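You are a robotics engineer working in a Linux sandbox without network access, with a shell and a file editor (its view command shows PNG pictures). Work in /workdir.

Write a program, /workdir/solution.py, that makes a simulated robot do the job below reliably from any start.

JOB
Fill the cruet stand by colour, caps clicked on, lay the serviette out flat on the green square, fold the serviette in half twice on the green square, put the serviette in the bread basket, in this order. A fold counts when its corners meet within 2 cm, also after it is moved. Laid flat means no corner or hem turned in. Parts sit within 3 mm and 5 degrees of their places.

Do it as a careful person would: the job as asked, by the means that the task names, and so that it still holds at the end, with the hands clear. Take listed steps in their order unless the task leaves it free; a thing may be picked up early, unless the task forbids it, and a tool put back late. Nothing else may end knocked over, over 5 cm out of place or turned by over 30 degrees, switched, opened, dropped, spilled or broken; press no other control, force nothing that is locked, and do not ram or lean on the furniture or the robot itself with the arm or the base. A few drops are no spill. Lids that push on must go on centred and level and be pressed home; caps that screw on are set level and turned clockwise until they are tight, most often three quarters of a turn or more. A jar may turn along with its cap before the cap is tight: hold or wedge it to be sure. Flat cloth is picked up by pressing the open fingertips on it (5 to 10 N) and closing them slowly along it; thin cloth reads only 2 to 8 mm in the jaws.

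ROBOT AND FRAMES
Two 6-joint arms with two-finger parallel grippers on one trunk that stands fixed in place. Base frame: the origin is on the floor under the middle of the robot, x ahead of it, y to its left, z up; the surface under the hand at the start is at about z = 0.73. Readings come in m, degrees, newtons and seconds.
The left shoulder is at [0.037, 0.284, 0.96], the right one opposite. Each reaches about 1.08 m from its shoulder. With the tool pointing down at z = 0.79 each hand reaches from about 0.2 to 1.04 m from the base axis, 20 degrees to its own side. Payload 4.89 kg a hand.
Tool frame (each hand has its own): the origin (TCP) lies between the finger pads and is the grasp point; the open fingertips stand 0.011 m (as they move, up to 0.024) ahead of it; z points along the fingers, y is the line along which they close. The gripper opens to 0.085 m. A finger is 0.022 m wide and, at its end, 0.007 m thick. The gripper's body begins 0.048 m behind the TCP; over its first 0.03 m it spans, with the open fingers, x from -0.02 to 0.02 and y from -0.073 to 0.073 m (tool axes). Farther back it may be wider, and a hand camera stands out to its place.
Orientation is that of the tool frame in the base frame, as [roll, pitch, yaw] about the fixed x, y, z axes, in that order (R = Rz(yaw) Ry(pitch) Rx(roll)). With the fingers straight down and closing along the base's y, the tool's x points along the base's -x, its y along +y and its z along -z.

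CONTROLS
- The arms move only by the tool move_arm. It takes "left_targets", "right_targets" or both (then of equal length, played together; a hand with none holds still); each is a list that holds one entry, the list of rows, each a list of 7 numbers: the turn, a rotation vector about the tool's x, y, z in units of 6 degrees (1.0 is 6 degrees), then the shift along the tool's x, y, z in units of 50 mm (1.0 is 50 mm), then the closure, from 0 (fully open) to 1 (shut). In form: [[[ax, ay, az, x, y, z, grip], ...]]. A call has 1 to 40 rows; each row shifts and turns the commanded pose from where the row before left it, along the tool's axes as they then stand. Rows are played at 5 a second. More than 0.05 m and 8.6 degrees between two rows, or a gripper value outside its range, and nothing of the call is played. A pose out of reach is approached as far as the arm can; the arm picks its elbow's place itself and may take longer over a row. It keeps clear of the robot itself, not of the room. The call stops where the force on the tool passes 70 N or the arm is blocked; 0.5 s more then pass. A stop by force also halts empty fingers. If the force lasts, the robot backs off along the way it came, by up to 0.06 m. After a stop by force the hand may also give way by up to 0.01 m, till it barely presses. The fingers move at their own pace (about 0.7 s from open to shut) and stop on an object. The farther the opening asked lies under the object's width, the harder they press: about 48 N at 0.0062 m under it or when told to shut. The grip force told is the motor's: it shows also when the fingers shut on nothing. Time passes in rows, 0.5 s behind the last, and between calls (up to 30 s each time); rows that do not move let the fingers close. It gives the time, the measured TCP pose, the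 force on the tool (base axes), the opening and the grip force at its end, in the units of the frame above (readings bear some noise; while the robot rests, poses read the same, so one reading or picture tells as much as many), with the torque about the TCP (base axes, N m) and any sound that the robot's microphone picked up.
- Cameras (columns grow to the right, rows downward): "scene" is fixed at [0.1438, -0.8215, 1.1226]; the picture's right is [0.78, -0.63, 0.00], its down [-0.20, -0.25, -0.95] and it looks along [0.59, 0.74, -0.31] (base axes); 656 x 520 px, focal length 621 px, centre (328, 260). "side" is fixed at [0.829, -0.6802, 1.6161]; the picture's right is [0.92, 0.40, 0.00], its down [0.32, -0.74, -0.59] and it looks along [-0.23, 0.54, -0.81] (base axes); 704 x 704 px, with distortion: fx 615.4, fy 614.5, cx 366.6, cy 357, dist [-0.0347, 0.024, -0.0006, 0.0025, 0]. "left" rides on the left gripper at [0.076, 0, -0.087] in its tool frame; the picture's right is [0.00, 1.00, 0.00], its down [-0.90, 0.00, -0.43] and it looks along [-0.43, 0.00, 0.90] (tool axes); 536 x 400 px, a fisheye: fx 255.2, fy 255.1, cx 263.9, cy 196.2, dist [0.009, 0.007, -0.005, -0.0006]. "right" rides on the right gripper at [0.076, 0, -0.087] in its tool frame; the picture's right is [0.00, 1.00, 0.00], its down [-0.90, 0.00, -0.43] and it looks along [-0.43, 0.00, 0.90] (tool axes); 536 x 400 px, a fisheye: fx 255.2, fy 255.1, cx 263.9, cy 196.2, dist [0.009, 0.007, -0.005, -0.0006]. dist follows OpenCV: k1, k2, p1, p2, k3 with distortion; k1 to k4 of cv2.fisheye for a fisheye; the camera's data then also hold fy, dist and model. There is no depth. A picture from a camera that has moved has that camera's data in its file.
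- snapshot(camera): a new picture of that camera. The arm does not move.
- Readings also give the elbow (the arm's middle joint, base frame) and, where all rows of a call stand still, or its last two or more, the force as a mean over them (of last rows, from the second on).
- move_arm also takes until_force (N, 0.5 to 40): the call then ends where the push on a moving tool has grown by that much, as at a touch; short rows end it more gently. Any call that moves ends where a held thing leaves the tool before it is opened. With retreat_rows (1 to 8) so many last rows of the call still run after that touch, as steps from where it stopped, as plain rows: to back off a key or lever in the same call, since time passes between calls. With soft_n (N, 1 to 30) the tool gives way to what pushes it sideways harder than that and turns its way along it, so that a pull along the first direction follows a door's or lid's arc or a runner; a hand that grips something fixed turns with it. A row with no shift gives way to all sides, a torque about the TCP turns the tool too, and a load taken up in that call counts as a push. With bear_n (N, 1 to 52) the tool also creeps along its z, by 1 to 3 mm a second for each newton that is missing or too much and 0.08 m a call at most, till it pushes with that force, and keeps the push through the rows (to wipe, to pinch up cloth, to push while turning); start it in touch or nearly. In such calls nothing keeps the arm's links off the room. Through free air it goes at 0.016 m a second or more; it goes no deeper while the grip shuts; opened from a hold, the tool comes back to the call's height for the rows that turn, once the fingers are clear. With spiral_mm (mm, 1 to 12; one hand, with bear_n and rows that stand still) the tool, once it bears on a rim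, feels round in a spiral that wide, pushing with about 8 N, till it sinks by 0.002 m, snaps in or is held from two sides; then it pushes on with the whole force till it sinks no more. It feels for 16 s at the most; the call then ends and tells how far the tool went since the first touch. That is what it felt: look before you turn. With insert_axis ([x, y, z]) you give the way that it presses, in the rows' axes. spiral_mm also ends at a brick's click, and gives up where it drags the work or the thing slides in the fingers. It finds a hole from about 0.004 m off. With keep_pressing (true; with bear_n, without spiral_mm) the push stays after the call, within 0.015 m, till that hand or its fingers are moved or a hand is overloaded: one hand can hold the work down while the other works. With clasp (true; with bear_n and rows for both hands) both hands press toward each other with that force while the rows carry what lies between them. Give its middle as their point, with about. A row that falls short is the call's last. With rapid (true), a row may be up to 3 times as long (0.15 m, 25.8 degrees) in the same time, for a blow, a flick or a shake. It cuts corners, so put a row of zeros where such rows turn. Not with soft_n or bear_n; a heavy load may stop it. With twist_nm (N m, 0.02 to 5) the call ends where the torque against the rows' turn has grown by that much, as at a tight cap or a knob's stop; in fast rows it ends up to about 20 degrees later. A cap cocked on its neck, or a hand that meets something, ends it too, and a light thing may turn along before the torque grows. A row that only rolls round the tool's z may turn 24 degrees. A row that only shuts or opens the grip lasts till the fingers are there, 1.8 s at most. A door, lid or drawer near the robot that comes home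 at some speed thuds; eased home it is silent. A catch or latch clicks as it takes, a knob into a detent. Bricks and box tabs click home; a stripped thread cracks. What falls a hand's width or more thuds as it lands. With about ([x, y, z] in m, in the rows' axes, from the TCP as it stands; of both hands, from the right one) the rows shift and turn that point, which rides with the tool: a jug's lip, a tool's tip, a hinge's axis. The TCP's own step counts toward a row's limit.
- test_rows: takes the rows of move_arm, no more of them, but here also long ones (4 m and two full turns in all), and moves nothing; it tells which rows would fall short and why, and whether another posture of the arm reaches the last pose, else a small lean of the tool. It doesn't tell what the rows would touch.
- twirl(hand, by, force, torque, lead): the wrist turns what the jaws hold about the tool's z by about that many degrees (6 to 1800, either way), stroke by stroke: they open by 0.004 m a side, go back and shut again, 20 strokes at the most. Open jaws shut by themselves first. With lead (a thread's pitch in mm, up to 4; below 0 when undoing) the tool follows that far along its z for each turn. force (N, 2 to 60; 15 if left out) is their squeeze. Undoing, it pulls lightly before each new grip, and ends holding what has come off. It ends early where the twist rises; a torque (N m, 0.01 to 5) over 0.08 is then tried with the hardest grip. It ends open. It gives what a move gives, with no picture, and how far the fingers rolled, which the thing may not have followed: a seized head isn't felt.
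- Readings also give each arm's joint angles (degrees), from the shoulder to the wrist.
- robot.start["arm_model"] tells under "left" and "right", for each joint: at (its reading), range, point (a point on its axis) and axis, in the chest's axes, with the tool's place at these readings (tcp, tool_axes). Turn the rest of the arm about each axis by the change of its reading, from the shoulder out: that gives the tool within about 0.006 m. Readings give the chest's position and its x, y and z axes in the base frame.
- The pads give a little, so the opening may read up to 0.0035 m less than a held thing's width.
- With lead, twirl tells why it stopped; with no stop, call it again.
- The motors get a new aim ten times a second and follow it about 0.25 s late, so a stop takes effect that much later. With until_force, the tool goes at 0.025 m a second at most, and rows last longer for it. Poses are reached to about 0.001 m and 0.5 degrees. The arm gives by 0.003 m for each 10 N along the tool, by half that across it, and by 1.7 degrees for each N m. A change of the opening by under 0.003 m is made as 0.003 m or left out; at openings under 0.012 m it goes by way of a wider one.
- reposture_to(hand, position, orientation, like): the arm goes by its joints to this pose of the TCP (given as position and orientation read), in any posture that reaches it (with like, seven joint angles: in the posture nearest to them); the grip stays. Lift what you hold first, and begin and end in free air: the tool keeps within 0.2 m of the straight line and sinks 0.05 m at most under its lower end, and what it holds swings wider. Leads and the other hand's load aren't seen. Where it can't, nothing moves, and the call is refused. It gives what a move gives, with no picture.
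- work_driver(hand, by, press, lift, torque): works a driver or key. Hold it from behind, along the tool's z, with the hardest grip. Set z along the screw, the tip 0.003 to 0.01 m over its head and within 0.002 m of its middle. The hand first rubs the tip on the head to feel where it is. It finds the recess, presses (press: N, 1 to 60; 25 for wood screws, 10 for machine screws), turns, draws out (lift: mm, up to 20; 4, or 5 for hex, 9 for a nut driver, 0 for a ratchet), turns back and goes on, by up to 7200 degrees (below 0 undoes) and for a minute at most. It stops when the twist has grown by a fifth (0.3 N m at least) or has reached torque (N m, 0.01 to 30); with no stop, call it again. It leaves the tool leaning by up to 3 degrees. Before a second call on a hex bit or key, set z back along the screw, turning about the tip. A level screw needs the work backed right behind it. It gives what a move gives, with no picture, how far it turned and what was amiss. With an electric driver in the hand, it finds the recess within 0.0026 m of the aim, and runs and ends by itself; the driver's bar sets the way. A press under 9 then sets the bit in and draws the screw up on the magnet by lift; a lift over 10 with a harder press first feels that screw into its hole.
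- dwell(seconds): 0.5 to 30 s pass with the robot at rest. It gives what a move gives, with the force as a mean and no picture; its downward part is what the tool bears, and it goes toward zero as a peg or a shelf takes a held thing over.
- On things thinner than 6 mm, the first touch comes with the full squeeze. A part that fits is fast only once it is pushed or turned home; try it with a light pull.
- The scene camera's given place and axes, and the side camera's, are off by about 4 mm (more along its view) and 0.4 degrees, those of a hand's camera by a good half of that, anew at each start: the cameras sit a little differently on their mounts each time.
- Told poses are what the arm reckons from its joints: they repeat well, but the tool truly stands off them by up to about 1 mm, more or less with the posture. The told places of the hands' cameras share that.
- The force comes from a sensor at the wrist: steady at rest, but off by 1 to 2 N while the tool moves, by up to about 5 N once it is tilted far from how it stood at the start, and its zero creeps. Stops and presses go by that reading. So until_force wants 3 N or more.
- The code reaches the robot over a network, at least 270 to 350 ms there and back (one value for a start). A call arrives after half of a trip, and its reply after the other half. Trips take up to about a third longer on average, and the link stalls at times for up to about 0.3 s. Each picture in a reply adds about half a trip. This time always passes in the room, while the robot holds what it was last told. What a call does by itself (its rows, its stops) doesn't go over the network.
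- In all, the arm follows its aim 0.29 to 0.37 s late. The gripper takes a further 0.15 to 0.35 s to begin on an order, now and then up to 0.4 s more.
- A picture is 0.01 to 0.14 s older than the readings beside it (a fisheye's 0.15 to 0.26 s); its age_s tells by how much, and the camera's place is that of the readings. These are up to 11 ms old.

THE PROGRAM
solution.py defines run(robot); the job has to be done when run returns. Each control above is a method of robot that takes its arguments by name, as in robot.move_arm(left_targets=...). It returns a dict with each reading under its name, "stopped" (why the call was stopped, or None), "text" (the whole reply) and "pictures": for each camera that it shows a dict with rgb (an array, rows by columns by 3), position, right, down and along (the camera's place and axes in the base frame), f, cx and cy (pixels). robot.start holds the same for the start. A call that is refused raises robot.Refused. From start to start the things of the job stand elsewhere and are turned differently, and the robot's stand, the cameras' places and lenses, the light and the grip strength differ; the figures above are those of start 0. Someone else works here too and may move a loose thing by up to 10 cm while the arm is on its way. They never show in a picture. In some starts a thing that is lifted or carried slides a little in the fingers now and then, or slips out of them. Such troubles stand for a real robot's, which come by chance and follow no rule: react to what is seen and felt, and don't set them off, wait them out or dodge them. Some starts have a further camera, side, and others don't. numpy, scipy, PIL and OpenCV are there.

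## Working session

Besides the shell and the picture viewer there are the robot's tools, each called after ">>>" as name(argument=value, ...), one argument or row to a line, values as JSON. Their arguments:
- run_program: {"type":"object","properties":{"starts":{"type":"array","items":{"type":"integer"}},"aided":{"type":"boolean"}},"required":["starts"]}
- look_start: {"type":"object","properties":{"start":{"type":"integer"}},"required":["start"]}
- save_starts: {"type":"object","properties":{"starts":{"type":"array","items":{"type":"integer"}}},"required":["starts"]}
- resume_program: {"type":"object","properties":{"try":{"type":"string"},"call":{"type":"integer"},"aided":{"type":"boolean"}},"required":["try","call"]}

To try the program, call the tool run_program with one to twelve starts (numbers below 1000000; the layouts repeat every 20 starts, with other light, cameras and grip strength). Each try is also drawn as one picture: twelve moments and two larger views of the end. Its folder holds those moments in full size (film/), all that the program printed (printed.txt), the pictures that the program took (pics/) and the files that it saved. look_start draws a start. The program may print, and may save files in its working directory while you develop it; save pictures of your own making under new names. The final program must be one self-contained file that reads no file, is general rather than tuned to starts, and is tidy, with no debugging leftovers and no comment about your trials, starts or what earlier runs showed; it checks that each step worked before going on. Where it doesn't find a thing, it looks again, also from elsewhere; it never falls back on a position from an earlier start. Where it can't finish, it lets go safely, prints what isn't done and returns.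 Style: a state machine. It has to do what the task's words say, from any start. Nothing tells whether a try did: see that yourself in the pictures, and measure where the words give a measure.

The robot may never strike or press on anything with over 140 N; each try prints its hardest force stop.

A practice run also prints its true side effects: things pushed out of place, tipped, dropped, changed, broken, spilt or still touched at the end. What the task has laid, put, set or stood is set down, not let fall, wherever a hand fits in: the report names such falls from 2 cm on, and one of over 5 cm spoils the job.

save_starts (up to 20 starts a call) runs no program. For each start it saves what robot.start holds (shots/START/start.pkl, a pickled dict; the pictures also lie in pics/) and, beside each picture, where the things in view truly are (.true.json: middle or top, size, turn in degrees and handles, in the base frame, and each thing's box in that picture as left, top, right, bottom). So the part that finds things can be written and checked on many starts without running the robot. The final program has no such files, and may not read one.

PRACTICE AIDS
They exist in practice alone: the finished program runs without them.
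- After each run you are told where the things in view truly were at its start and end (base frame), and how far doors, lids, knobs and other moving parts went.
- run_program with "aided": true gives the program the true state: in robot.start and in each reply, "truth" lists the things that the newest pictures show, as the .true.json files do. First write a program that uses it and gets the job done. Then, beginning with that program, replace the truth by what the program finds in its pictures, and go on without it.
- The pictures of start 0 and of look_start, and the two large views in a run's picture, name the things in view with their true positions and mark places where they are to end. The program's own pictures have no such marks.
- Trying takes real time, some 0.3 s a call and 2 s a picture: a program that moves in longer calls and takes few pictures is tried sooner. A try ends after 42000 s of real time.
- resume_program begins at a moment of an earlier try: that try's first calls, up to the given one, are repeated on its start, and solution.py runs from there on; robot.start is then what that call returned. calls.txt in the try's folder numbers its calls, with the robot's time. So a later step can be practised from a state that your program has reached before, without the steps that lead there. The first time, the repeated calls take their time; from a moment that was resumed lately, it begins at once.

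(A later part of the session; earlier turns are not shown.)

```bash
cd /workdir; wc -l dev/p*.py; cat dev/mk.sh; cat dev/p7_cloth.py
```

```text
    62 dev/p0_head.py
   190 dev/p1_motion.py
   138 dev/p2_vision.py
   188 dev/p3_cloth_vision.py
    84 dev/p4_green.py
   175 dev/p5_parts.py
    35 dev/p5a_parts.py
   328 dev/p6_cruets.py
   668 dev/p7_cloth.py
   463 dev/p7_old.py
   170 dev/p8_job.py
  2501 total
#!/bin/bash
cd /workdir; cat dev/p0_head.py dev/p1_motion.py dev/p2_vision.py dev/p3_cloth_vision.py dev/p4_green.py dev/p5_parts.py dev/p6_cruets.py dev/p7_cloth.py dev/p8_job.py dev/spy.py "$@" > solution.py
# ---------------------------------------------------------------- handling cloth

PINCH = 0.04                # the opening from which a corner or hem is pinched up
ONE_LAYER = 0.0014          # the jaws read at least this much on a pinched-up layer
LOOK_HEIGHT = 0.44
CLOSE_HEIGHT = 0.36


@dataclass(frozen=True)
class Scoop:
    """A hand that leans along way, one finger above the other, with the lower fingertip over a spot."""
    spot: np.ndarray
    way: float
    roll: float = 0.0
    lean: float = 52.0

    def pose(self, height, opening=0.0, back=0.0):
        pose = Pose(np.zeros(3), self.way + 90 + self.roll, tuple(self.lean * heading(self.way)), opening)
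        axes = pose.axes
        lower = pose.ahead * axes[:, 2] - opening / 2 * np.sign(axes[2, 1]) * axes[:, 1]
        return pose.shifted(at(self.spot - back * heading(self.way), TABLE + height) - lower)

    def entry(self, opening):
        """From beside the cloth, below the table's top, to right under it."""
        low = -0.01 - 0.4 * opening
        return [self.pose(low, opening, 0.04), self.pose(low, opening), self.pose(-0.004, opening)]


class Fingers:
    """What one or both hands do to cloth that lies on the table."""

    def __init__(self, arms):
        self.arms = arms

    def pose(self, hand, xy, height, yaw, lean=(0, 0), opening=0.0, level=False):
        """Fingertips at a height over xy; level keeps both of them equally high when the arm must lean to reach."""
        pose = Pose(np.zeros(3), yaw, tuple(lean), opening).tip_at(at(xy, TABLE + height))
        way = heading(yaw) * np.sign(heading(yaw) @ (xy - self.arms.base[hand][:2])) if level else None
        return self.arms.within_reach(hand, pose, way)

    def track(self, hand, spots, yaws, lean=(0, 0)):
        """Poses of the shut fingertips on the table, all with the lean that the farthest of them needs."""
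        lean = max((self.pose(hand, xy, 0, 0, lean).lean for xy in spots), key=lambda needed: gap(needed, lean))
        return [self.pose(hand, xy, 0, yaw, lean) for xy, yaw in zip(spots, np.broadcast_to(yaws, len(spots)))]

    def can_follow(self, tracks):
        return self.arms.can_go({h: self.arms.over(h, track[0]) + track[1:] for h, track in tracks.items()})

    def approach(self, poses):
        """Brings the fingertips to just over the table at these poses; false if something is in their way."""
        arms = self.arms
        if len(poses) == 1:
            arms.park(other(*poses))
        arms.move({h: arms.over(h, pose.raised(0.03)) for h, pose in poses.items()})
        if (any(np.linalg.norm(arms.measured(h).p - pose.raised(0.03).p) > 0.02 for h, pose in poses.items())
                or arms.move({h: [pose.raised(0.012), pose.raised(0.004)] for h, pose in poses.items()})):
            arms.rise(poses, 0.05)
            return False
        return True

    def press(self, hands, force):
        for _ in range(3):
            self.arms.move({h: self.arms.aim[h] for h in hands}, rows=4, bear_n=force)
            if all(self.arms.force(h)[2] > 0.4 * force for h in hands):
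                break

    def slide(self, tracks, step=0.012):
        """Presses the fingertips on the cloth and slides it along the table."""
        arms = self.arms
        if self.approach({h: track[0] for h, track in tracks.items()}):
            self.press(tracks, 6)
            legs = {h: [pose.raised(arms.aim[h].p[2] - track[0].p[2]) for pose in track[1:]] for h, track in tracks.items()}
            arms.move(legs, step, bear_n=6)
            arms.rise(tracks, 0.04, 0.02)

    def holds(self, hand):
        return self.arms.aim[hand].opening < 0.001 and 0.0005 < self.arms.width(hand) < 0.02

    def pinch(self, hand, pose, force=9, drift=(0, 0)):
        """Presses the open fingertips on the cloth and shuts them along it, rocking a little, while the hand drifts."""
        arms = self.arms
        self.press([hand], force)
        aim = arms.aim[hand]
        steps = [replace(aim.spread(pose.opening * (1 - k / 10)).shifted(at(drift, 0) * k / 10), yaw=aim.yaw + k % 2)
                 for k in range(1, 11)]
        arms.move({hand: steps + steps[-1:]})
        if not self.holds(hand) or arms.width(hand) < ONE_LAYER:
            raise Slipped

    def unpinch(self, shifts):
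        """Opens the fingers while they press on the table, which draws the pinched fold flat again."""
        arms = self.arms
        self.press(shifts, 4)
        steps = {h: [replace(arms.aim[h].spread(0.054 * k / 8).shifted(at(shift, 0) * k / 8), yaw=arms.aim[h].yaw + k % 2)
                     for k in (1, 2, 3, 4, 5, 6, 7, 8, 8)] for h, shift in shifts.items()}
        arms.move(steps)
        arms.rise(shifts, 0.04, 0.015)

    def carry(self, legs, step):
        """A move along waypoints with the cloth in the fingers."""
        self.arms.move(legs, step)
        if not all(self.holds(h) and np.linalg.norm(self.arms.measured(h).p - leg[-1].p) < 0.06 for h, leg in legs.items()):
            raise Slipped

    def scoop(self, scoops, opening):
        """Brings a finger up under cloth that stands out over the table's edge, and shuts the other down on it."""
        arms, entries = self.arms, {h: scoop.entry(opening) for h, scoop in scoops.items()}
        if arms.move({h: arms.over(h, entry[0]) for h, entry in entries.items()}):
            arms.rise(scoops, 0.05)
            raise Slipped
        if not arms.move({h: entry[1:] for h, entry in entries.items()}, 0.012):
            arms.move({h: scoop.pose(0.0, 0.015, -0.002) for h, scoop in scoops.items()}, 0.004)
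            arms.move({h: [scoop.pose(0.001, 0.0, -0.003)] * 2 for h, scoop in scoops.items()}, rows=2)
            if all(map(self.holds, scoops)):
                return
        self.unscoop(scoops, opening)
        raise Slipped

    def unscoop(self, scoops, opening):
        self.arms.move({h: scoop.entry(opening)[::-1] for h, scoop in scoops.items()}, 0.012)

    def release(self, scoops, height, rise):
        """Opens leaning fingers a little and draws them out from between the layers."""
        self.arms.move({h: scoop.pose(height, 0.015) for h, scoop in scoops.items()}, rows=3)
        self.arms.move({h: [scoop.pose(height + rise, 0.015, 0.03), scoop.pose(height + 0.05, 0.015, 0.04)]
                        for h, scoop in scoops.items()}, 0.012)


class Bench:
    """Knows where the green square, the table's near edge, the basket and the serviette are."""

    def __init__(self, arms, eyes):
        self.arms, self.eyes, self.fingers = arms, eyes, Fingers(arms)
        self.green = self.basket = self.where = None
        self.edge = None        # the table's near edge, along the green square's first axis

    def find_green(self):
        for xy in ((0.62, 0.25), (0.75, 0.45), (0.55, 0.0), (0.8, 0.1)):
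            for _ in range(3):
                plan = Plan(self.eyes.look("left", xy, LOOK_HEIGHT), xy, 0.45, TABLE, 0.002)
                patch = green_patch(plan)
                if patch.sum() * plan.cell ** 2 < 0.02:
                    break
                square = Square.around(plan.xy[patch])
                if abs(square.size[0] - square.size[1]) < 0.015 and square.size.min() > SIDE + 0.03:
                    return self.measure_green(plan.view, square)
                xy = square.centre + 0.5 * (square.centre - xy)
        raise Stuck("the green square is not to be seen")

    def measure_green(self, first, square):
        views = [first] + [self.eyes.look("left", square.centre, height, yaw)
                           for height, yaw in ((LOOK_HEIGHT, 90), (0.33, 0), (LOOK_HEIGHT, -90))]
        sightings = [(view, green_edges(view, square), None) for view in views]
        shape = lambda x: Square(x[:2], np.degrees(x[2]), (x[3], x[3]))
        misfit = lambda x, view, pixels, _: shape(x).outside(view.points(pixels, TABLE))
        self.green = shape(self.eyes.calibrate("left", [s for s in sightings if len(s[1]) > 8], misfit,
                                               [*square.centre, np.radians(square.turn), square.size.mean()]))
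        self.edge = -wood_before(View(views[1].picture, self.eyes.mount["left"]), self.green)

    def feel_edge(self):
        """Touches the table's near edge with the side of the shut fingers."""
        arms, green = self.arms, self.green
        arms.park("left")
        for guess in self.edge - np.arange(0, 0.07, 0.03):
            start, end = (self.fingers.pose("right", green.point(guess + run, -0.05), -0.008, green.turn) for run in (-0.035, 0.02))
            arms.move({"right": arms.over("right", start.raised(0.016))})
            touched = not arms.move({"right": start}, 0.004, until_force=4) and arms.move({"right": end}, 0.004, until_force=4)
            self.edge = green.local(arms.measured("right").tip[:2])[0] + 0.011
            arms.move({"right": [start.to(start.p, arms.aim["right"].p[2]), start.raised(0.05)]})
            if touched:
                return
        raise Stuck("the table's near edge is not to be felt")

    def find_basket(self):
        places = [self.green.point(*place) for place in ((0.15, -0.65), (0.05, -0.4), (0, -0.8), (0.3, -0.55))]
        for xy in places if self.basket is None else [self.basket.centre] + places:
            for _ in range(3):
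                basket = basket_in(self.eyes.look("right", xy, CLOSE_HEIGHT), xy)
                if basket is None:
                    break
                if gap(basket.centre, xy) < 0.04:
                    self.basket = basket
                    return
                xy = basket.centre
        raise Stuck("the basket is not to be seen")

    def hand_for(self, xy):
        return "left" if self.green.local(xy)[1] > -0.42 else "right"

    def look(self, height):
        """Finds the cloth, first where it was last, and takes it in from above."""
        places = [self.green.point(*place) for place in ((0, -0.3), (0, 0), (0.1, -0.6), (0, 0.3), (0.25, -0.2))]
        for xy in places if self.where is None else [self.where] + places:
            for _ in range(4):
                plan = Plan(self.eyes.look(self.hand_for(xy), xy, height), xy, 0.32)
                cloth = Cloth(plan, self.on_table(plan.xy, 0.006))
                if not cloth.found:
                    break
                self.where = (cloth.points.min(0) + cloth.points.max(0)) / 2
                if cloth.whole and gap(self.where, xy) < 0.07:
                    return cloth
                xy, height = self.where, height + (0 if cloth.whole else 0.04)
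        raise Stuck("the serviette is not to be seen")

    def look_again(self, cloth):
        """Adds a picture from farther left, which shows whether the corners lie on the table."""
        second = self.eyes.look("left", self.where + [0, 0.14], LOOK_HEIGHT)
        return Cloth(cloth.plan, cloth.table, Plan(second, self.where, 0.32))

    def on_table(self, points, margin):
        """Whether points lie so far clear of the table's near edge."""
        return self.green.local(points)[..., 0] > self.edge + margin

    def overhangs(self, cloth):
        return not self.on_table(cloth.outline, 0.009).all()

    def on_green(self, cloth):
        return self.green.outside(cloth.outline).max() < 0.0

    def in_basket(self, cloth):
        return self.basket is not None and self.basket.outside(cloth.outline).max() < 0.005


# ---------------------------------------------------------------- spreading the serviette

CORNER_GRIP = 0.036         # from a corner's tip to where it is pinched
CORNER_PRESS = 0.024        # and to where a fingertip slides it


def lay_path(end, trail, length):
    """Places and heights along which a hanging length of cloth is swept onto the table and drawn out to the end."""
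    return [(end + run * trail, height) for run, height in
            ((length + 0.055, length + 0.012), (length - 0.015, length - 0.03), (0.012, 0.025), (0, 0.003))]


def yaws_for(turn):
    """The first and last yaw of a hand that turns by so much and ends with its fingers closing along x."""
    last = 90 if turn > 0 else -90
    return last - turn, last


class Lay:
    """The way of two hands that hold one hem; the cloth is to end beyond them (1) or between them and the robot (-1)."""

    def __init__(self, fingers, green, centre, beyond, yaws):
        self.fingers, self.green, self.centre, self.yaws = fingers, green, centre, yaws
        self.trail = beyond * green.axes[0]
        self.path = lay_path(centre - self.trail * (SIDE / 2 - 0.035), self.trail, SIDE - 0.025)

    def pair(self, xy, height, apart):
        aside, crowd = self.green.axes[1], np.clip((0.21 - apart) * 200, 0, 22)
        return {h: self.fingers.pose(h, xy + SIGN[h] * aside * apart / 2, height, self.green.turn + self.yaws[h],
                                     -SIGN[h] * crowd * aside, level=height < 0.03) for h in HANDS}

    def top(self, apart):
        return self.pair(self.path[1][0], SIDE + 0.06, apart)

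    def lift(self, grips):
        top = self.top(min(gap(grips["left"].tip, grips["right"].tip) - 0.005, 0.205))
        return {h: [grips[h].raised(0.02), self.fingers.arms.within_reach(h, grips[h].raised(0.26)), top[h]] for h in HANDS}

    def down(self, apart):
        stages = [self.pair(xy, height, apart) for xy, height in self.path]
        return {h: [stage[h] for stage in stages] for h in HANDS}


class Spreader:
    """Works a crumpled cloth flat on the green square, a step at a time."""

    def __init__(self, bench):
        self.bench, self.arms, self.fingers = bench, bench.arms, bench.fingers
        self.steps = []
        self.best = 0.0         # the largest area so far
        self.stale = 0          # the steps since it last grew
        self.chance = np.random.default_rng(0)

    def streak(self, step):
        """How many times in a row this step was the last one taken."""
        return len(list(itertools.takewhile(step.__eq__, reversed(self.steps))))

    def step(self, cloth):
        self.best, self.stale = (cloth.area, 0) if cloth.area > self.best + 0.003 else (self.best, self.stale + 1)
        try:
            self.choose(cloth)
        except Slipped:
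            self.set_down()

    def start_afresh(self):
        self.best, self.stale = 0.0, 0

    def choose(self, cloth):
        bench = self.bench
        if cloth.open and self.streak("square up") < 3 and self.square_up(cloth):
            return
        ear = cloth.dog_ear() if self.streak("lift") else None
        if ear and self.steps.count("peel") < 2 + 2 * self.steps.count("shake out"):
< truncated lines 312-426 >
...gap(corners["left"].tip, corners["right"].tip)) * 170, 0, 24)
            grips, drifts, yaws = {}, {}, {}
            for hand, corner in corners.items():
                spot, yaw = corner.tip + inset * corner.inward, -SIGN[hand] * (90 - 45 * beyond)
                start = yaw + turn + wrap(bearing(corner.inward) - yaw - turn)
                azimuth = bearing(spot - arms.base[hand][:2])
                flip = 0 if abs(start - azimuth) < 145 else -180 * np.sign(start - azimuth)
                grips[hand] = self.fingers.pose(hand, spot, 0, start + flip, crowd * corner.inward, PINCH, True)
                drifts[hand] = -SIGN[hand] * beyond * across(corner.inward) * PINCH / 2
                yaws[hand] = yaw + flip
            for aside in (0, -0.07, -0.14, -0.21):
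                lay = Lay(self.fingers, bench.green, bench.green.point(0.02 * beyond, aside), beyond, yaws)
                lift, down = lay.lift(grips), lay.down(SIDE - 0.04)
                legs = {h: arms.over(h, grips[h])[1:] + lift[h] + down[h] for h in HANDS}
                if all(arms.reaches(h, pose) for h in HANDS for pose in legs[h]) and arms.can_go(legs):
                    return grips, drifts, lay
        return None

    def lift_and_lay(self, grips, drifts, lay):
        """Lifts the cloth by two corners, draws their hem taut and lays it down with the rest trailing out behind."""
        self.steps.append("lift")
        arms, fingers = self.arms, self.fingers
        if not fingers.approach(grips):
            return
        for hand in HANDS:
            fingers.pinch(hand, grips[hand], drift=drifts[hand])
        fingers.carry(lay.lift({h: arms.aim[h] for h in HANDS}), 0.035)
        arms.move(lay.top(SIDE - 0.02), 0.005, until_force=3)
        if not all(map(fingers.holds, HANDS)):
            raise Slipped
        fingers.carry(lay.down(gap(arms.measured("left").tip, arms.measured("right").tip) - 0.005), 0.03)
        fingers.unpinch({h: 0.025 * unit(SIGN[h] * lay.green.axes[1] - lay.trail) for h in HANDS})
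        self.bench.where = lay.centre

    def set_down(self):
        """After a slip, lays down whatever the hands still hold and takes them clear."""
        self.steps.append("slip")
        arms, fingers = self.arms, self.fingers
        shut = [h for h in HANDS if arms.aim[h].opening < 0.001]
        low = [h for h in shut if arms.measured(h).tip[2] < TABLE + 0.02 and np.linalg.norm(arms.aim[h].lean) < 45]
        keepers = [h for h in shut if h not in low and fingers.holds(h)][:1]
        if low:
            fingers.unpinch({h: (0, 0) for h in low})
        for hand in HANDS:
            if hand not in keepers:
                arms.move({hand: arms.aim[hand].spread(PINCH).raised(0.03)})
                if keepers:
                    arms.park(hand)
        for hand in keepers:
            try:
                self.sweep(hand, float(np.clip(arms.aim[hand].yaw, -90, 90)))
            except Slipped:
                arms.move({hand: arms.aim[hand].spread(PINCH)})


# ---------------------------------------------------------------- folding the serviette

OVERHANG = 0.023            # so far the cloth stands out over the table's edge to be taken by its faces
CLEARANCE = 0.016           # from the table's edge to the middle of a fingertip that passes it
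BITE = 0.021                # how far in from the cloth's side the fingertips take it
FOLD_OPENING, CARRY_OPENING = 0.06, 0.075
SLANTS = ((12, 12, 15), (12, 20, 15), (12, 12, 7), (6, 20, 15))     # left and right hand at the edge, right hand at the end


class Turnover:
    """The way of a hand that takes a near corner at the table's edge and turns it over onto the far one."""

    def __init__(self, bench, hand, near, far, layers, slants):
        side, green = SIGN[hand], bench.green
        beyond, high = {1: (-0.004, 0.06), 2: (0.003, 0.072)}[layers]
        start = np.array([bench.edge - CLEARANCE, near[1] - side * BITE])
        end = far + (start - near) * [-1, 1] + [beyond, -side * 0.003]
        first, last = (slants[0], 15) if hand == "left" else slants[1:]

        def scoop(share):
            turned = np.clip((share - 0.05) / 0.85, 0, 1)
            way = green.turn - side * (90 - first + turned * (first + last))
            return Scoop(green.point(*(start + share * (end - start))), way, side * 180 * turned, 52 - 2 * turned)

        run, self.low = end[0] - start[0], 0.012
        self.first, self.last = scoop(0), scoop(1)
        self.arc = [self.first.pose(self.low, back=-0.003)] + [scoop(share).pose(height) for share, height in (
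            (0.05, 0.028), (high / run, high), (0.5, high), (1 - 0.8 * (high - self.low) / run, high), (1, self.low))]


class Folder:
    """Folds the flat cloth from the table's edge and carries it to the basket; places are in the green square's axes."""

    def __init__(self, bench):
        self.bench, self.arms, self.fingers = bench, bench.arms, bench.fingers
        self.lanes = {}
        self.loose = 0.0        # the bearing from the folded cloth's middle to its loose hems or corners
        self.size = SIDE / 2    # the side of the cloth when folded twice

    def ends(self, cloth):
        """The near and far corners; those that hang over the edge are reckoned from the far ones."""
        green = self.bench.green
        near, far = ({h: green.local(pair[h]) for h in HANDS} for pair in cloth.ends(green.turn))
        if self.bench.overhangs(cloth):
            near = {h: far[h] + SIDE * unit(near[h] - far[h]) for h in HANDS}
        return near, far

    def plan_fold(self, near, far, layers):
        for slants in SLANTS:
            turns = {h: Turnover(self.bench, h, near[h], far[h], layers, slants) for h in HANDS}
            if self.fingers.can_follow({h: turn.first.entry(FOLD_OPENING) + turn.arc for h, turn in turns.items()}):
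                return turns
        return None

    def lane(self, layers):
        """Where across the green square both arms can best fold a cloth of so many layers."""
        if layers not in self.lanes:
            green, half = self.bench.green, SIDE / 2 / layers
            room = green.size[1] / 2 - half - 0.008
            lanes = np.linspace(-room, room, 7 * layers)
            ideal = lambda lane: [{h: np.array([self.bench.edge - OVERHANG + run, lane + SIGN[h] * half]) for h in HANDS}
                                  for run in (0, SIDE)]
            good = [lane for lane in lanes if self.plan_fold(*ideal(lane), layers)]
            if not good:
                raise Stuck("the arms can't reach round the table's edge")
            self.lanes[layers] = np.mean(good)
        return self.lanes[layers]

    def slide_end(self, pair, outward, along, aside, inset):
        """Presses the cloth just inside a pair of corners and draws that end out to a place."""
        green, line = self.bench.green, pair["left"] - pair["right"]
        half = np.linalg.norm(line) / 2 - 0.02
        crowd = np.clip((0.2 - 2 * half) * 200, 0, 20)
        tracks = {}
        for h in HANDS:
            start = pair[h] + outward * inset * across(unit(line)) - SIGN[h] * 0.02 * unit(line)
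            spots = [green.point(*start), green.point(along - outward * inset, aside + SIGN[h] * half)]
            tracks[h] = self.fingers.track(h, spots, green.turn, -SIGN[h] * crowd * green.axes[1])
        self.fingers.slide(tracks)
        self.bench.where = green.point(along - outward * SIDE / 2, aside)

    def to_edge(self, cloth, layers):
        self.slide_end(self.ends(cloth)[0], -1, self.bench.edge - OVERHANG, self.lane(layers), 0.04)

    def draw_back(self, cloth):
        far = self.ends(cloth)[1]
        self.slide_end(far, 1, SIDE / 2 - 0.01, (far["left"][1] + far["right"][1]) / 2, 0.025)

    def hangs_well(self, cloth, layers):
        """Whether the cloth lies square to the table's edge and stands out over it as it should."""
        near, far = self.ends(cloth)
        return (cloth.roughness() < 0.014 and all(abs(gap(*pair.values()) - SIDE / layers) < 0.014 for pair in (near, far))
                and all(abs(self.bench.edge - near[h][0] - OVERHANG) < 0.009 and abs(near[h][1] - far[h][1]) < 0.02 for h in HANDS))

    def fold(self, cloth, layers):
        """Takes both near corners by their faces and lays them on the far ones."""
        arms, fingers = self.arms, self.fingers
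        near, far = self.ends(cloth)
        turns = self.plan_fold(near, far, layers)
        if not turns:
            raise Slipped
        firsts, arcs = {h: turn.first for h, turn in turns.items()}, {h: turn.arc for h, turn in turns.items()}
        fingers.scoop(firsts, FOLD_OPENING)
        try:
            fingers.carry({h: arc[:2] for h, arc in arcs.items()}, 0.015)
            fingers.carry({h: arc[2:] for h, arc in arcs.items()}, 0.022)
        except Slipped:
            gone = int(np.argmin([np.linalg.norm(pose.p - arms.aim["left"].p) for pose in arcs["left"]]))
            if gone < len(arcs["left"]) - 1:
                arms.move({h: arcs[h][:max(gone, 1)][::-1] + [firsts[h].pose(0.001)] for h in HANDS}, 0.022)
                fingers.unscoop(firsts, FOLD_OPENING)
                raise
        arms.move({h: arc[-1] for h, arc in arcs.items()}, 0.01)
        fingers.release({h: turn.last for h, turn in turns.items()}, turns["left"].low, 0.0)
        self.loose = 0.0 if layers == 1 else self.loose / 2
        self.bench.where = self.bench.green.point(*(far["left"] + far["right"]) / 2 - [SIDE / 4, 0])

    def askew(self, cloth):
        """The turn that would bring the halved cloth's loose hems to the right or, if they are near it, to the left."""
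        box = cloth.box()
        self.loose = wrap(self.loose + wrap(box.turn + 90 * np.argmin(box.size) - self.bench.green.turn - self.loose, 180))
        turn = wrap(-90 - self.loose)
        return turn if abs(turn) < 120 else wrap(turn, 180)

    def turn_half(self, cloth):
        """Turns the halved cloth end on to the robot, with a fingertip near each of the two corners that lead."""
        green, turn = self.bench.green, 0.85 * self.askew(cloth)
        box = cloth.box().facing(green.turn + self.loose)
        arm = (box.size / 2 - 0.022) * [-np.sign(turn), 1] @ box.axes
        arm = arm * np.sign(arm @ heading(green.turn + 90 - turn / 2))
        shares = np.linspace(0, 1, 8)
        offsets = np.array([(np.linalg.norm(arm) + 0.0015 * share) * heading(bearing(arm) + share * turn) for share in shares])
        for aside in self.lane(2) - np.arange(0, 0.16, 0.05):
            goal = green.point(-0.04, aside)
            middles = box.centre + np.outer(shares, goal - box.centre)
            tracks = {h: self.fingers.track(h, middles + SIGN[h] * offsets, -30 - 15 * SIGN[h] + (shares - 1) * turn) for h in HANDS}
            if self.fingers.can_follow(tracks):
                self.fingers.slide(tracks)
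                self.loose, self.bench.where = self.loose + turn, goal
                return
        raise Stuck("the arms can't turn the folded serviette")

    def quarter(self, cloth):
        """The square of the cloth that is folded twice, described so that its loose corners are near right."""
        green, box = self.bench.green, cloth.box()
        if self.bench.overhangs(cloth):
            box = box.facing(green.turn)
            box = Square(box.point((box.size[0] - self.size) / 2, 0), box.turn, (self.size, box.size[1]))
        box = box.facing(green.turn + self.loose + 135)
        self.loose = box.turn - green.turn - 135
        if not self.bench.overhangs(cloth):
            self.size = box.size[0]
        return box

    def keeps_shape(self, cloth):
        """Whether the cloth that was folded twice is still a square of its size."""
        return cloth.roughness() < 0.02 and np.abs(self.quarter(cloth).size - 0.152).max() < 0.018

    def corner_scoop(self, aside):
        green = self.bench.green
        return Scoop(green.point(self.bench.edge - CLEARANCE, aside + BITE), green.turn + 75, -180)

    def corners_to_edge(self, cloth):
        """Turns and slides the folded cloth under the open fingers, so that its loose corners stand out over the edge."""
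        green, box = self.bench.green, self.quarter(cloth)
        turn = 1.08 * np.clip(wrap(green.turn - box.turn), -95, 95)
        asides = green.local(box.centre)[1] + np.array([0, -0.03, 0.03, -0.06, 0.06, -0.1, 0.1])
        aside = next((a for a in asides if all(self.fingers.can_follow({"right": self.corner_scoop(a - SIDE / 4 + off).entry(CARRY_OPENING)})
                                               for off in (-0.015, 0.015))), asides[0])
        goal = green.point(self.bench.edge - OVERHANG + self.size / 2, aside)
        pose = lambda xy, yaw: self.fingers.pose("left", xy, 0, green.turn + yaw, opening=FULL_OPEN, level=True)
        self.fingers.slide({"left": [pose(box.centre, -turn / 2), pose((box.centre + goal) / 2, turn / 2), pose(goal, turn / 2)]})
        self.loose, self.bench.where = self.loose + turn, goal

    def loose_corner(self, cloth):
        """The loose corners' place if they stand out over the edge as they should, else None."""
        green, box = self.bench.green, self.quarter(cloth)
        corner = green.local(box.point(*-box.size / 2))
        return corner if abs(wrap(box.turn - green.turn)) < 10 and abs(self.bench.edge - corner[0] - OVERHANG - 0.002) < 0.009 else None

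    def into_basket(self, corner):
        """Takes all four corners at once and draws the cloth over the basket's rim, so that it lands flat."""
        bench, arms, fingers, green = self.bench, self.arms, self.fingers, self.bench.green
        grip = self.corner_scoop(corner[1])
        arms.park("left")
        fingers.scoop({"right": grip}, CARRY_OPENING)
        lifted = lambda by, height: Scoop(grip.spot + by @ green.axes, green.turn + 70, -180, 48).pose(height)
        lookout = fingers.pose("right", bench.basket.point(0.06, 0.28), 0.25, green.turn - 15)
        fingers.carry({"right": [grip.pose(0.03), lifted((0.04, 0.03), 0.15), lifted((0.08, 0), 0.24), lookout]}, 0.03)
        seen = basket_in(bench.eyes.take("right"), bench.basket.centre)
        if seen and gap(seen.centre, bench.basket.centre) > 0.015:
            bench.basket = seen
        basket, bench.where = bench.basket, bench.basket.centre
        scoops = [(Scoop(basket.point(along, aside), basket.turn + way, -180, 48), height) for along, aside, way, height in (
            (0.087, 0.179, 70, 0.23), (0.062, 0.135, 70, 0.17), (0.017, 0.057, 85, 0.11), (-0.02, -0.008, 97, 0.063),
            (-0.041, -0.043, 100, 0.039))]
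        poses = [scoop.pose(height) for scoop, height in scoops]
        fingers.carry({"right": poses[:1]}, 0.03)
        if arms.move({"right": poses[1:]}, 0.013) and np.linalg.norm(arms.aim["right"].p - poses[-1].p) > 0.02:
            raise Slipped
        fingers.release({"right": scoops[-1][0]}, scoops[-1][1], 0.012)
```

```bash
cd /workdir; cat dev/p8_job.py; cat dev/e20.py; cat dev/lab7.py
```

```text
# ---------------------------------------------------------------- the job

MOST_TRIES = 8
MOST_CLOTH_LOOKS = 75
CLOTH_STAGES = ((1, "laid flat on the green square"), (2, "folded once"), (4, "folded twice"), (np.inf, "in the basket"))


class Job:
    """The state machine: each state does one thing and returns the next state, or None at the end."""

    def __init__(self, robot):
        self.arms = Arms(robot)
        self.eyes = Eyes(self.arms)
        self.bench = Bench(self.arms, self.eyes)
        self.cruets, self.spreader, self.folder = Cruets(self.bench), Spreader(self.bench), Folder(self.bench)
        self.part = self.cloth = None
        self.looks = 0
        self.layers = 0         # 1 once the cloth lay flat on the green square, then 2 and 4

    def survey(self):
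        self.bench.find_green()
        self.bench.feel_edge()
        return self.find_stand

    def find_stand(self):
        self.bench.find_basket()
        self.cruets.find_stand()
        return self.take_stock

    def take_stock(self):
        self.cruets.take_stock()
        return self.pick_part

    def pick_part(self):
        cruets = self.cruets
        if not cruets.missing():
            return self.check_stand
        self.part = cruets.missing()[0]
        if len(cruets.tried[self.part]) >= MOST_TRIES:
            raise Stuck(f"the {self.part} won't go into its place")
        if self.part not in cruets.loose:
            return self.raise_part
        return self.place_part if cruets.pick(self.part) else self.take_stock

    def raise_part(self):
        lying = self.cruets.find_lying(self.part)
        if lying is None:
            raise Stuck(f"the {self.part} is not to be seen on the table")
        return self.turn_upright(1) if self.cruets.pick_lying(self.part, *lying) else self.take_stock

    def turn_over(self):
        return self.turn_upright(2)

    def turn_upright(self, quarters):
        try:
            self.cruets.turn_upright(self.part, quarters)
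        except Slipped:
            self.cruets.let_go(self.part)
            return self.take_stock
        return self.pick_part

    def place_part(self):
        try:
            if not self.cruets.place(self.part):
                return self.turn_over
        except Slipped:
            return self.put_back
        return self.press_cap if self.part.name == "cap" else self.pick_part

    def press_cap(self):
        if -0.004 < self.cruets.press_home(self.part) < 0.001:
            return self.pick_part
        self.cruets.take_off(self.part)
        return self.put_back

    def put_back(self):
        self.cruets.put_back(self.part)
        return self.find_stand

    def check_stand(self):
        return self.pick_part if self.cruets.astray() else self.check_cloth

    def look_at_cloth(self):
        self.looks += 1
        if self.looks > MOST_CLOTH_LOOKS:
            raise Stuck("the serviette didn't come right")
        self.cloth = self.bench.look(CLOSE_HEIGHT if self.layers == 4 else LOOK_HEIGHT)
        return self.cloth

    def check_cloth(self):
        """Looks at the cloth and picks the step that it is ready for."""
        bench, folder, cloth = self.bench, self.folder, self.look_at_cloth()
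        if self.layers == 2 and cloth.folded(4):
            self.layers = 4
            bench.find_basket()
        if self.layers == 4 and folder.keeps_shape(cloth):
            if bench.in_basket(cloth):
                return None
            if bench.hand_for(cloth.centre) == "left":
                return self.corners_to_edge if folder.loose_corner(cloth) is None else self.put_in_basket
        if self.layers in (1, 2) and cloth.folded(2):
            self.layers = 2
            return self.turn_half if abs(folder.askew(cloth)) > 25 else self.bring_to_edge
        if cloth.flat(0.008 + 0.0005 * min(self.spreader.steps.count("square up"), 8)) and bench.on_green(cloth):
            self.layers = 1
            return self.bring_to_edge
        if self.layers:
            self.layers = 0
            self.spreader.start_afresh()
        return self.spread

    def spread(self):
        self.spreader.step(self.cloth)
        return self.check_cloth

    def turn_half(self):
        self.folder.turn_half(self.cloth)
        return self.check_cloth

    def bring_to_edge(self):
        self.folder.to_edge(self.cloth, self.layers)
        return self.fold if self.folder.hangs_well(self.look_at_cloth(), self.layers) else self.draw_back

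    def draw_back(self):
        if self.bench.overhangs(self.cloth):
            self.folder.draw_back(self.cloth)
        return self.check_cloth

    def fold(self):
        try:
            self.folder.fold(self.cloth, self.layers)
        except Slipped:
            self.look_at_cloth()
            return self.draw_back
        return self.check_cloth

    def corners_to_edge(self):
        self.folder.corners_to_edge(self.cloth)
        return self.check_cloth

    def put_in_basket(self):
        try:
            self.folder.into_basket(self.folder.loose_corner(self.cloth))
        except Slipped:
            self.spreader.set_down()
        return self.check_cloth

    def give_up(self, reason):
        """Sets down what the hands hold and tells what is left to do."""
        left = [f"the {part} is not in its place" for part in self.cruets.missing()]
        left += [f"the serviette is not {stage}" for layers, stage in CLOTH_STAGES if self.layers < layers]
        print(f"Stopped, as {reason}. Not done: {'; '.join(left)}.")
        if self.cruets.missing() and self.part in self.cruets.loose and self.cruets.holds(self.part):
            self.cruets.put_back(self.part)
        elif not self.cruets.missing() and any(map(self.bench.fingers.holds, HANDS)):
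            self.spreader.set_down()


def run(robot):
    job = Job(robot)
    state = job.survey
    try:
        while state:
            state = state()
        print("Done: the stand is filled and the folded serviette lies in the basket.")
    except (Stuck, robot.Refused) as reason:
        job.give_up(reason)
    for hand in HANDS:
        job.arms.park(hand)

def run(robot):
    r=Spy(robot); job=Job(r); res=drive(job,job.survey,limit=LIMIT)
    if res=='ok':
        for h in HANDS: job.arms.park(h)
    t=r.truth.get('serviette'); C=np.array(t['own_corners'])
    print(res,'layers',job.layers,'spread',round(max(np.linalg.norm(a-b) for a in C for b in C)*1e3),''.join(STORY),round(r.clock),round(time.time()-r.t0))
LIMIT=6600
def DEBUG(*a): log('  D',*a)
def draw(cloth,tag,truth=None):
    draw.k=getattr(draw,'k',0)+1; pl=cloth.plan
    im=np.clip(pl.rgb,0,255).astype(np.uint8)[:,:,::-1].copy(); px=lambda q:tuple(map(int,((np.asarray(q)[:2]-pl.origin)/pl.cell)[::-1].round()))
    if truth:
        for i,q in enumerate(truth['own_corners']): cv2.circle(im,px(q),3,(255,0,0),-1); cv2.putText(im,str(i),px(np.array(q[:2])+0.004),0,0.6,(255,0,0),2)
    for w in getattr(cloth,'wedges',[]):
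        ok=any(w is c for c in cloth.corners)
        if ok: cv2.circle(im,px(w.tip),9,(0,0,0),2)
        elif w.match>0.55: cv2.circle(im,px(w.tip),9,(0,0,255),2)
    c=px(cloth.centre if cloth.found else pl.xy[320,320]); x0,y0=np.clip(np.array(c)-220,0,im.shape[0]-440); im=im[y0:y0+440,x0:x0+440].copy()
    cv2.putText(im,tag+(f" {truth['lies_open']}" if truth else ''),(5,428),0,1.3,(0,0,255),4); cv2.imwrite(f'look_{draw.k:02d}.png',im)
TAG=['heap']; STORY=[]
def traced(cls,**names):
    for name,letter in names.items():
        def wrap_(f,name=name,letter=letter):
            def g(s,*a,**k):
                log('DO',name,'call',s.arms.robot.n); TAG[0]=name[:7]; STORY.append(letter); return f(s,*a,**k)
            return g
        setattr(cls,name,wrap_(getattr(cls,name)))
traced(Spreader,square_up='q',tease='t',lift_and_lay='L',set_down='!',peel='p',shake_out='H')
traced(Folder,to_edge='e',draw_back='b',fold='F',turn_half='u',corners_to_edge='c',into_basket='B')
traced(Cruets,find_stand='S',take_stock='k',pick='.',put_back='<',take_off='^',find_lying='y',turn_upright='T')
def corners(r): return str((np.array(r.truth['serviette']['own_corners'])*1e3).round().astype(int).tolist()).replace(' ','') if 'serviette' in r.truth else ''
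_look=Bench.look
def look_(s,*a,**k):
    cl=_look(s,*a,**k); r=s.arms.robot; t=r.truth.get('serviette'); draw(cl,TAG[0],t); b=cl.box(); o=b.outside(cl.outline)
    log('LOOK',draw.k,TAG[0],'A%.4f'%cl.area,len(cl.corners),len(list(cl.hems())),'open',cl.open,'flat',cl.flat(0.008),'f2',cl.folded(2),'f4',cl.folded(4),'box',b.size.round(3),round(b.turn),round(o.min(),3),round(o.max(),3),'pic',r.n)
    if t:
        C=np.array(t['own_corners']); d=lambda i,j:round(np.linalg.norm(C[i]-C[j])*1e3); log('TRUE',t['lies_open'],t['top_z'],corners(r),'sides',[d(i,i-1) for i in range(4)],'diags',d(0,2),d(1,3))
    return cl
Bench.look=look_
_pinch=Fingers.pinch
def pinch_(s,hand,*a,**k):
    try: _pinch(s,hand,*a,**k)
    finally: log('P',hand,s.arms.width(hand))
Fingers.pinch=pinch_
_take=Eyes.take
def take_(s,hand):
    v=_take(s,hand); r=s.arms.robot; SHOWN.append(dict(n=r.n,hand=hand,state=STATE[0],mount=s.mount[hand].tolist(),truth={k:{a:t[a] for a in('centre','yaw','tilt','foot_top_z','own_corners') if a in t} for k,t in r.truth.items() if 'cruet' in k or 'cap' in k or k in('serviette','bread basket')})); json.dump(SHOWN,open('shown.json','w')); return v
import json,traceback
SHOWN=[]; STATE=['']; Eyes.take=take_
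def drive(job,state,until=None,limit=9000):
    r=job.arms.robot
    try:
        while state and state!=until:
            if time.time()-r.t0>limit: return 'TIME'
            STATE[0]=state.__name__; log('STATE',state.__name__,job.part if 'part' in state.__name__ else '','call',r.n); state=state()
        return 'ok'
    except Exception as e:
        log(traceback.format_exc()); return 'FAIL '+repr(e)
```

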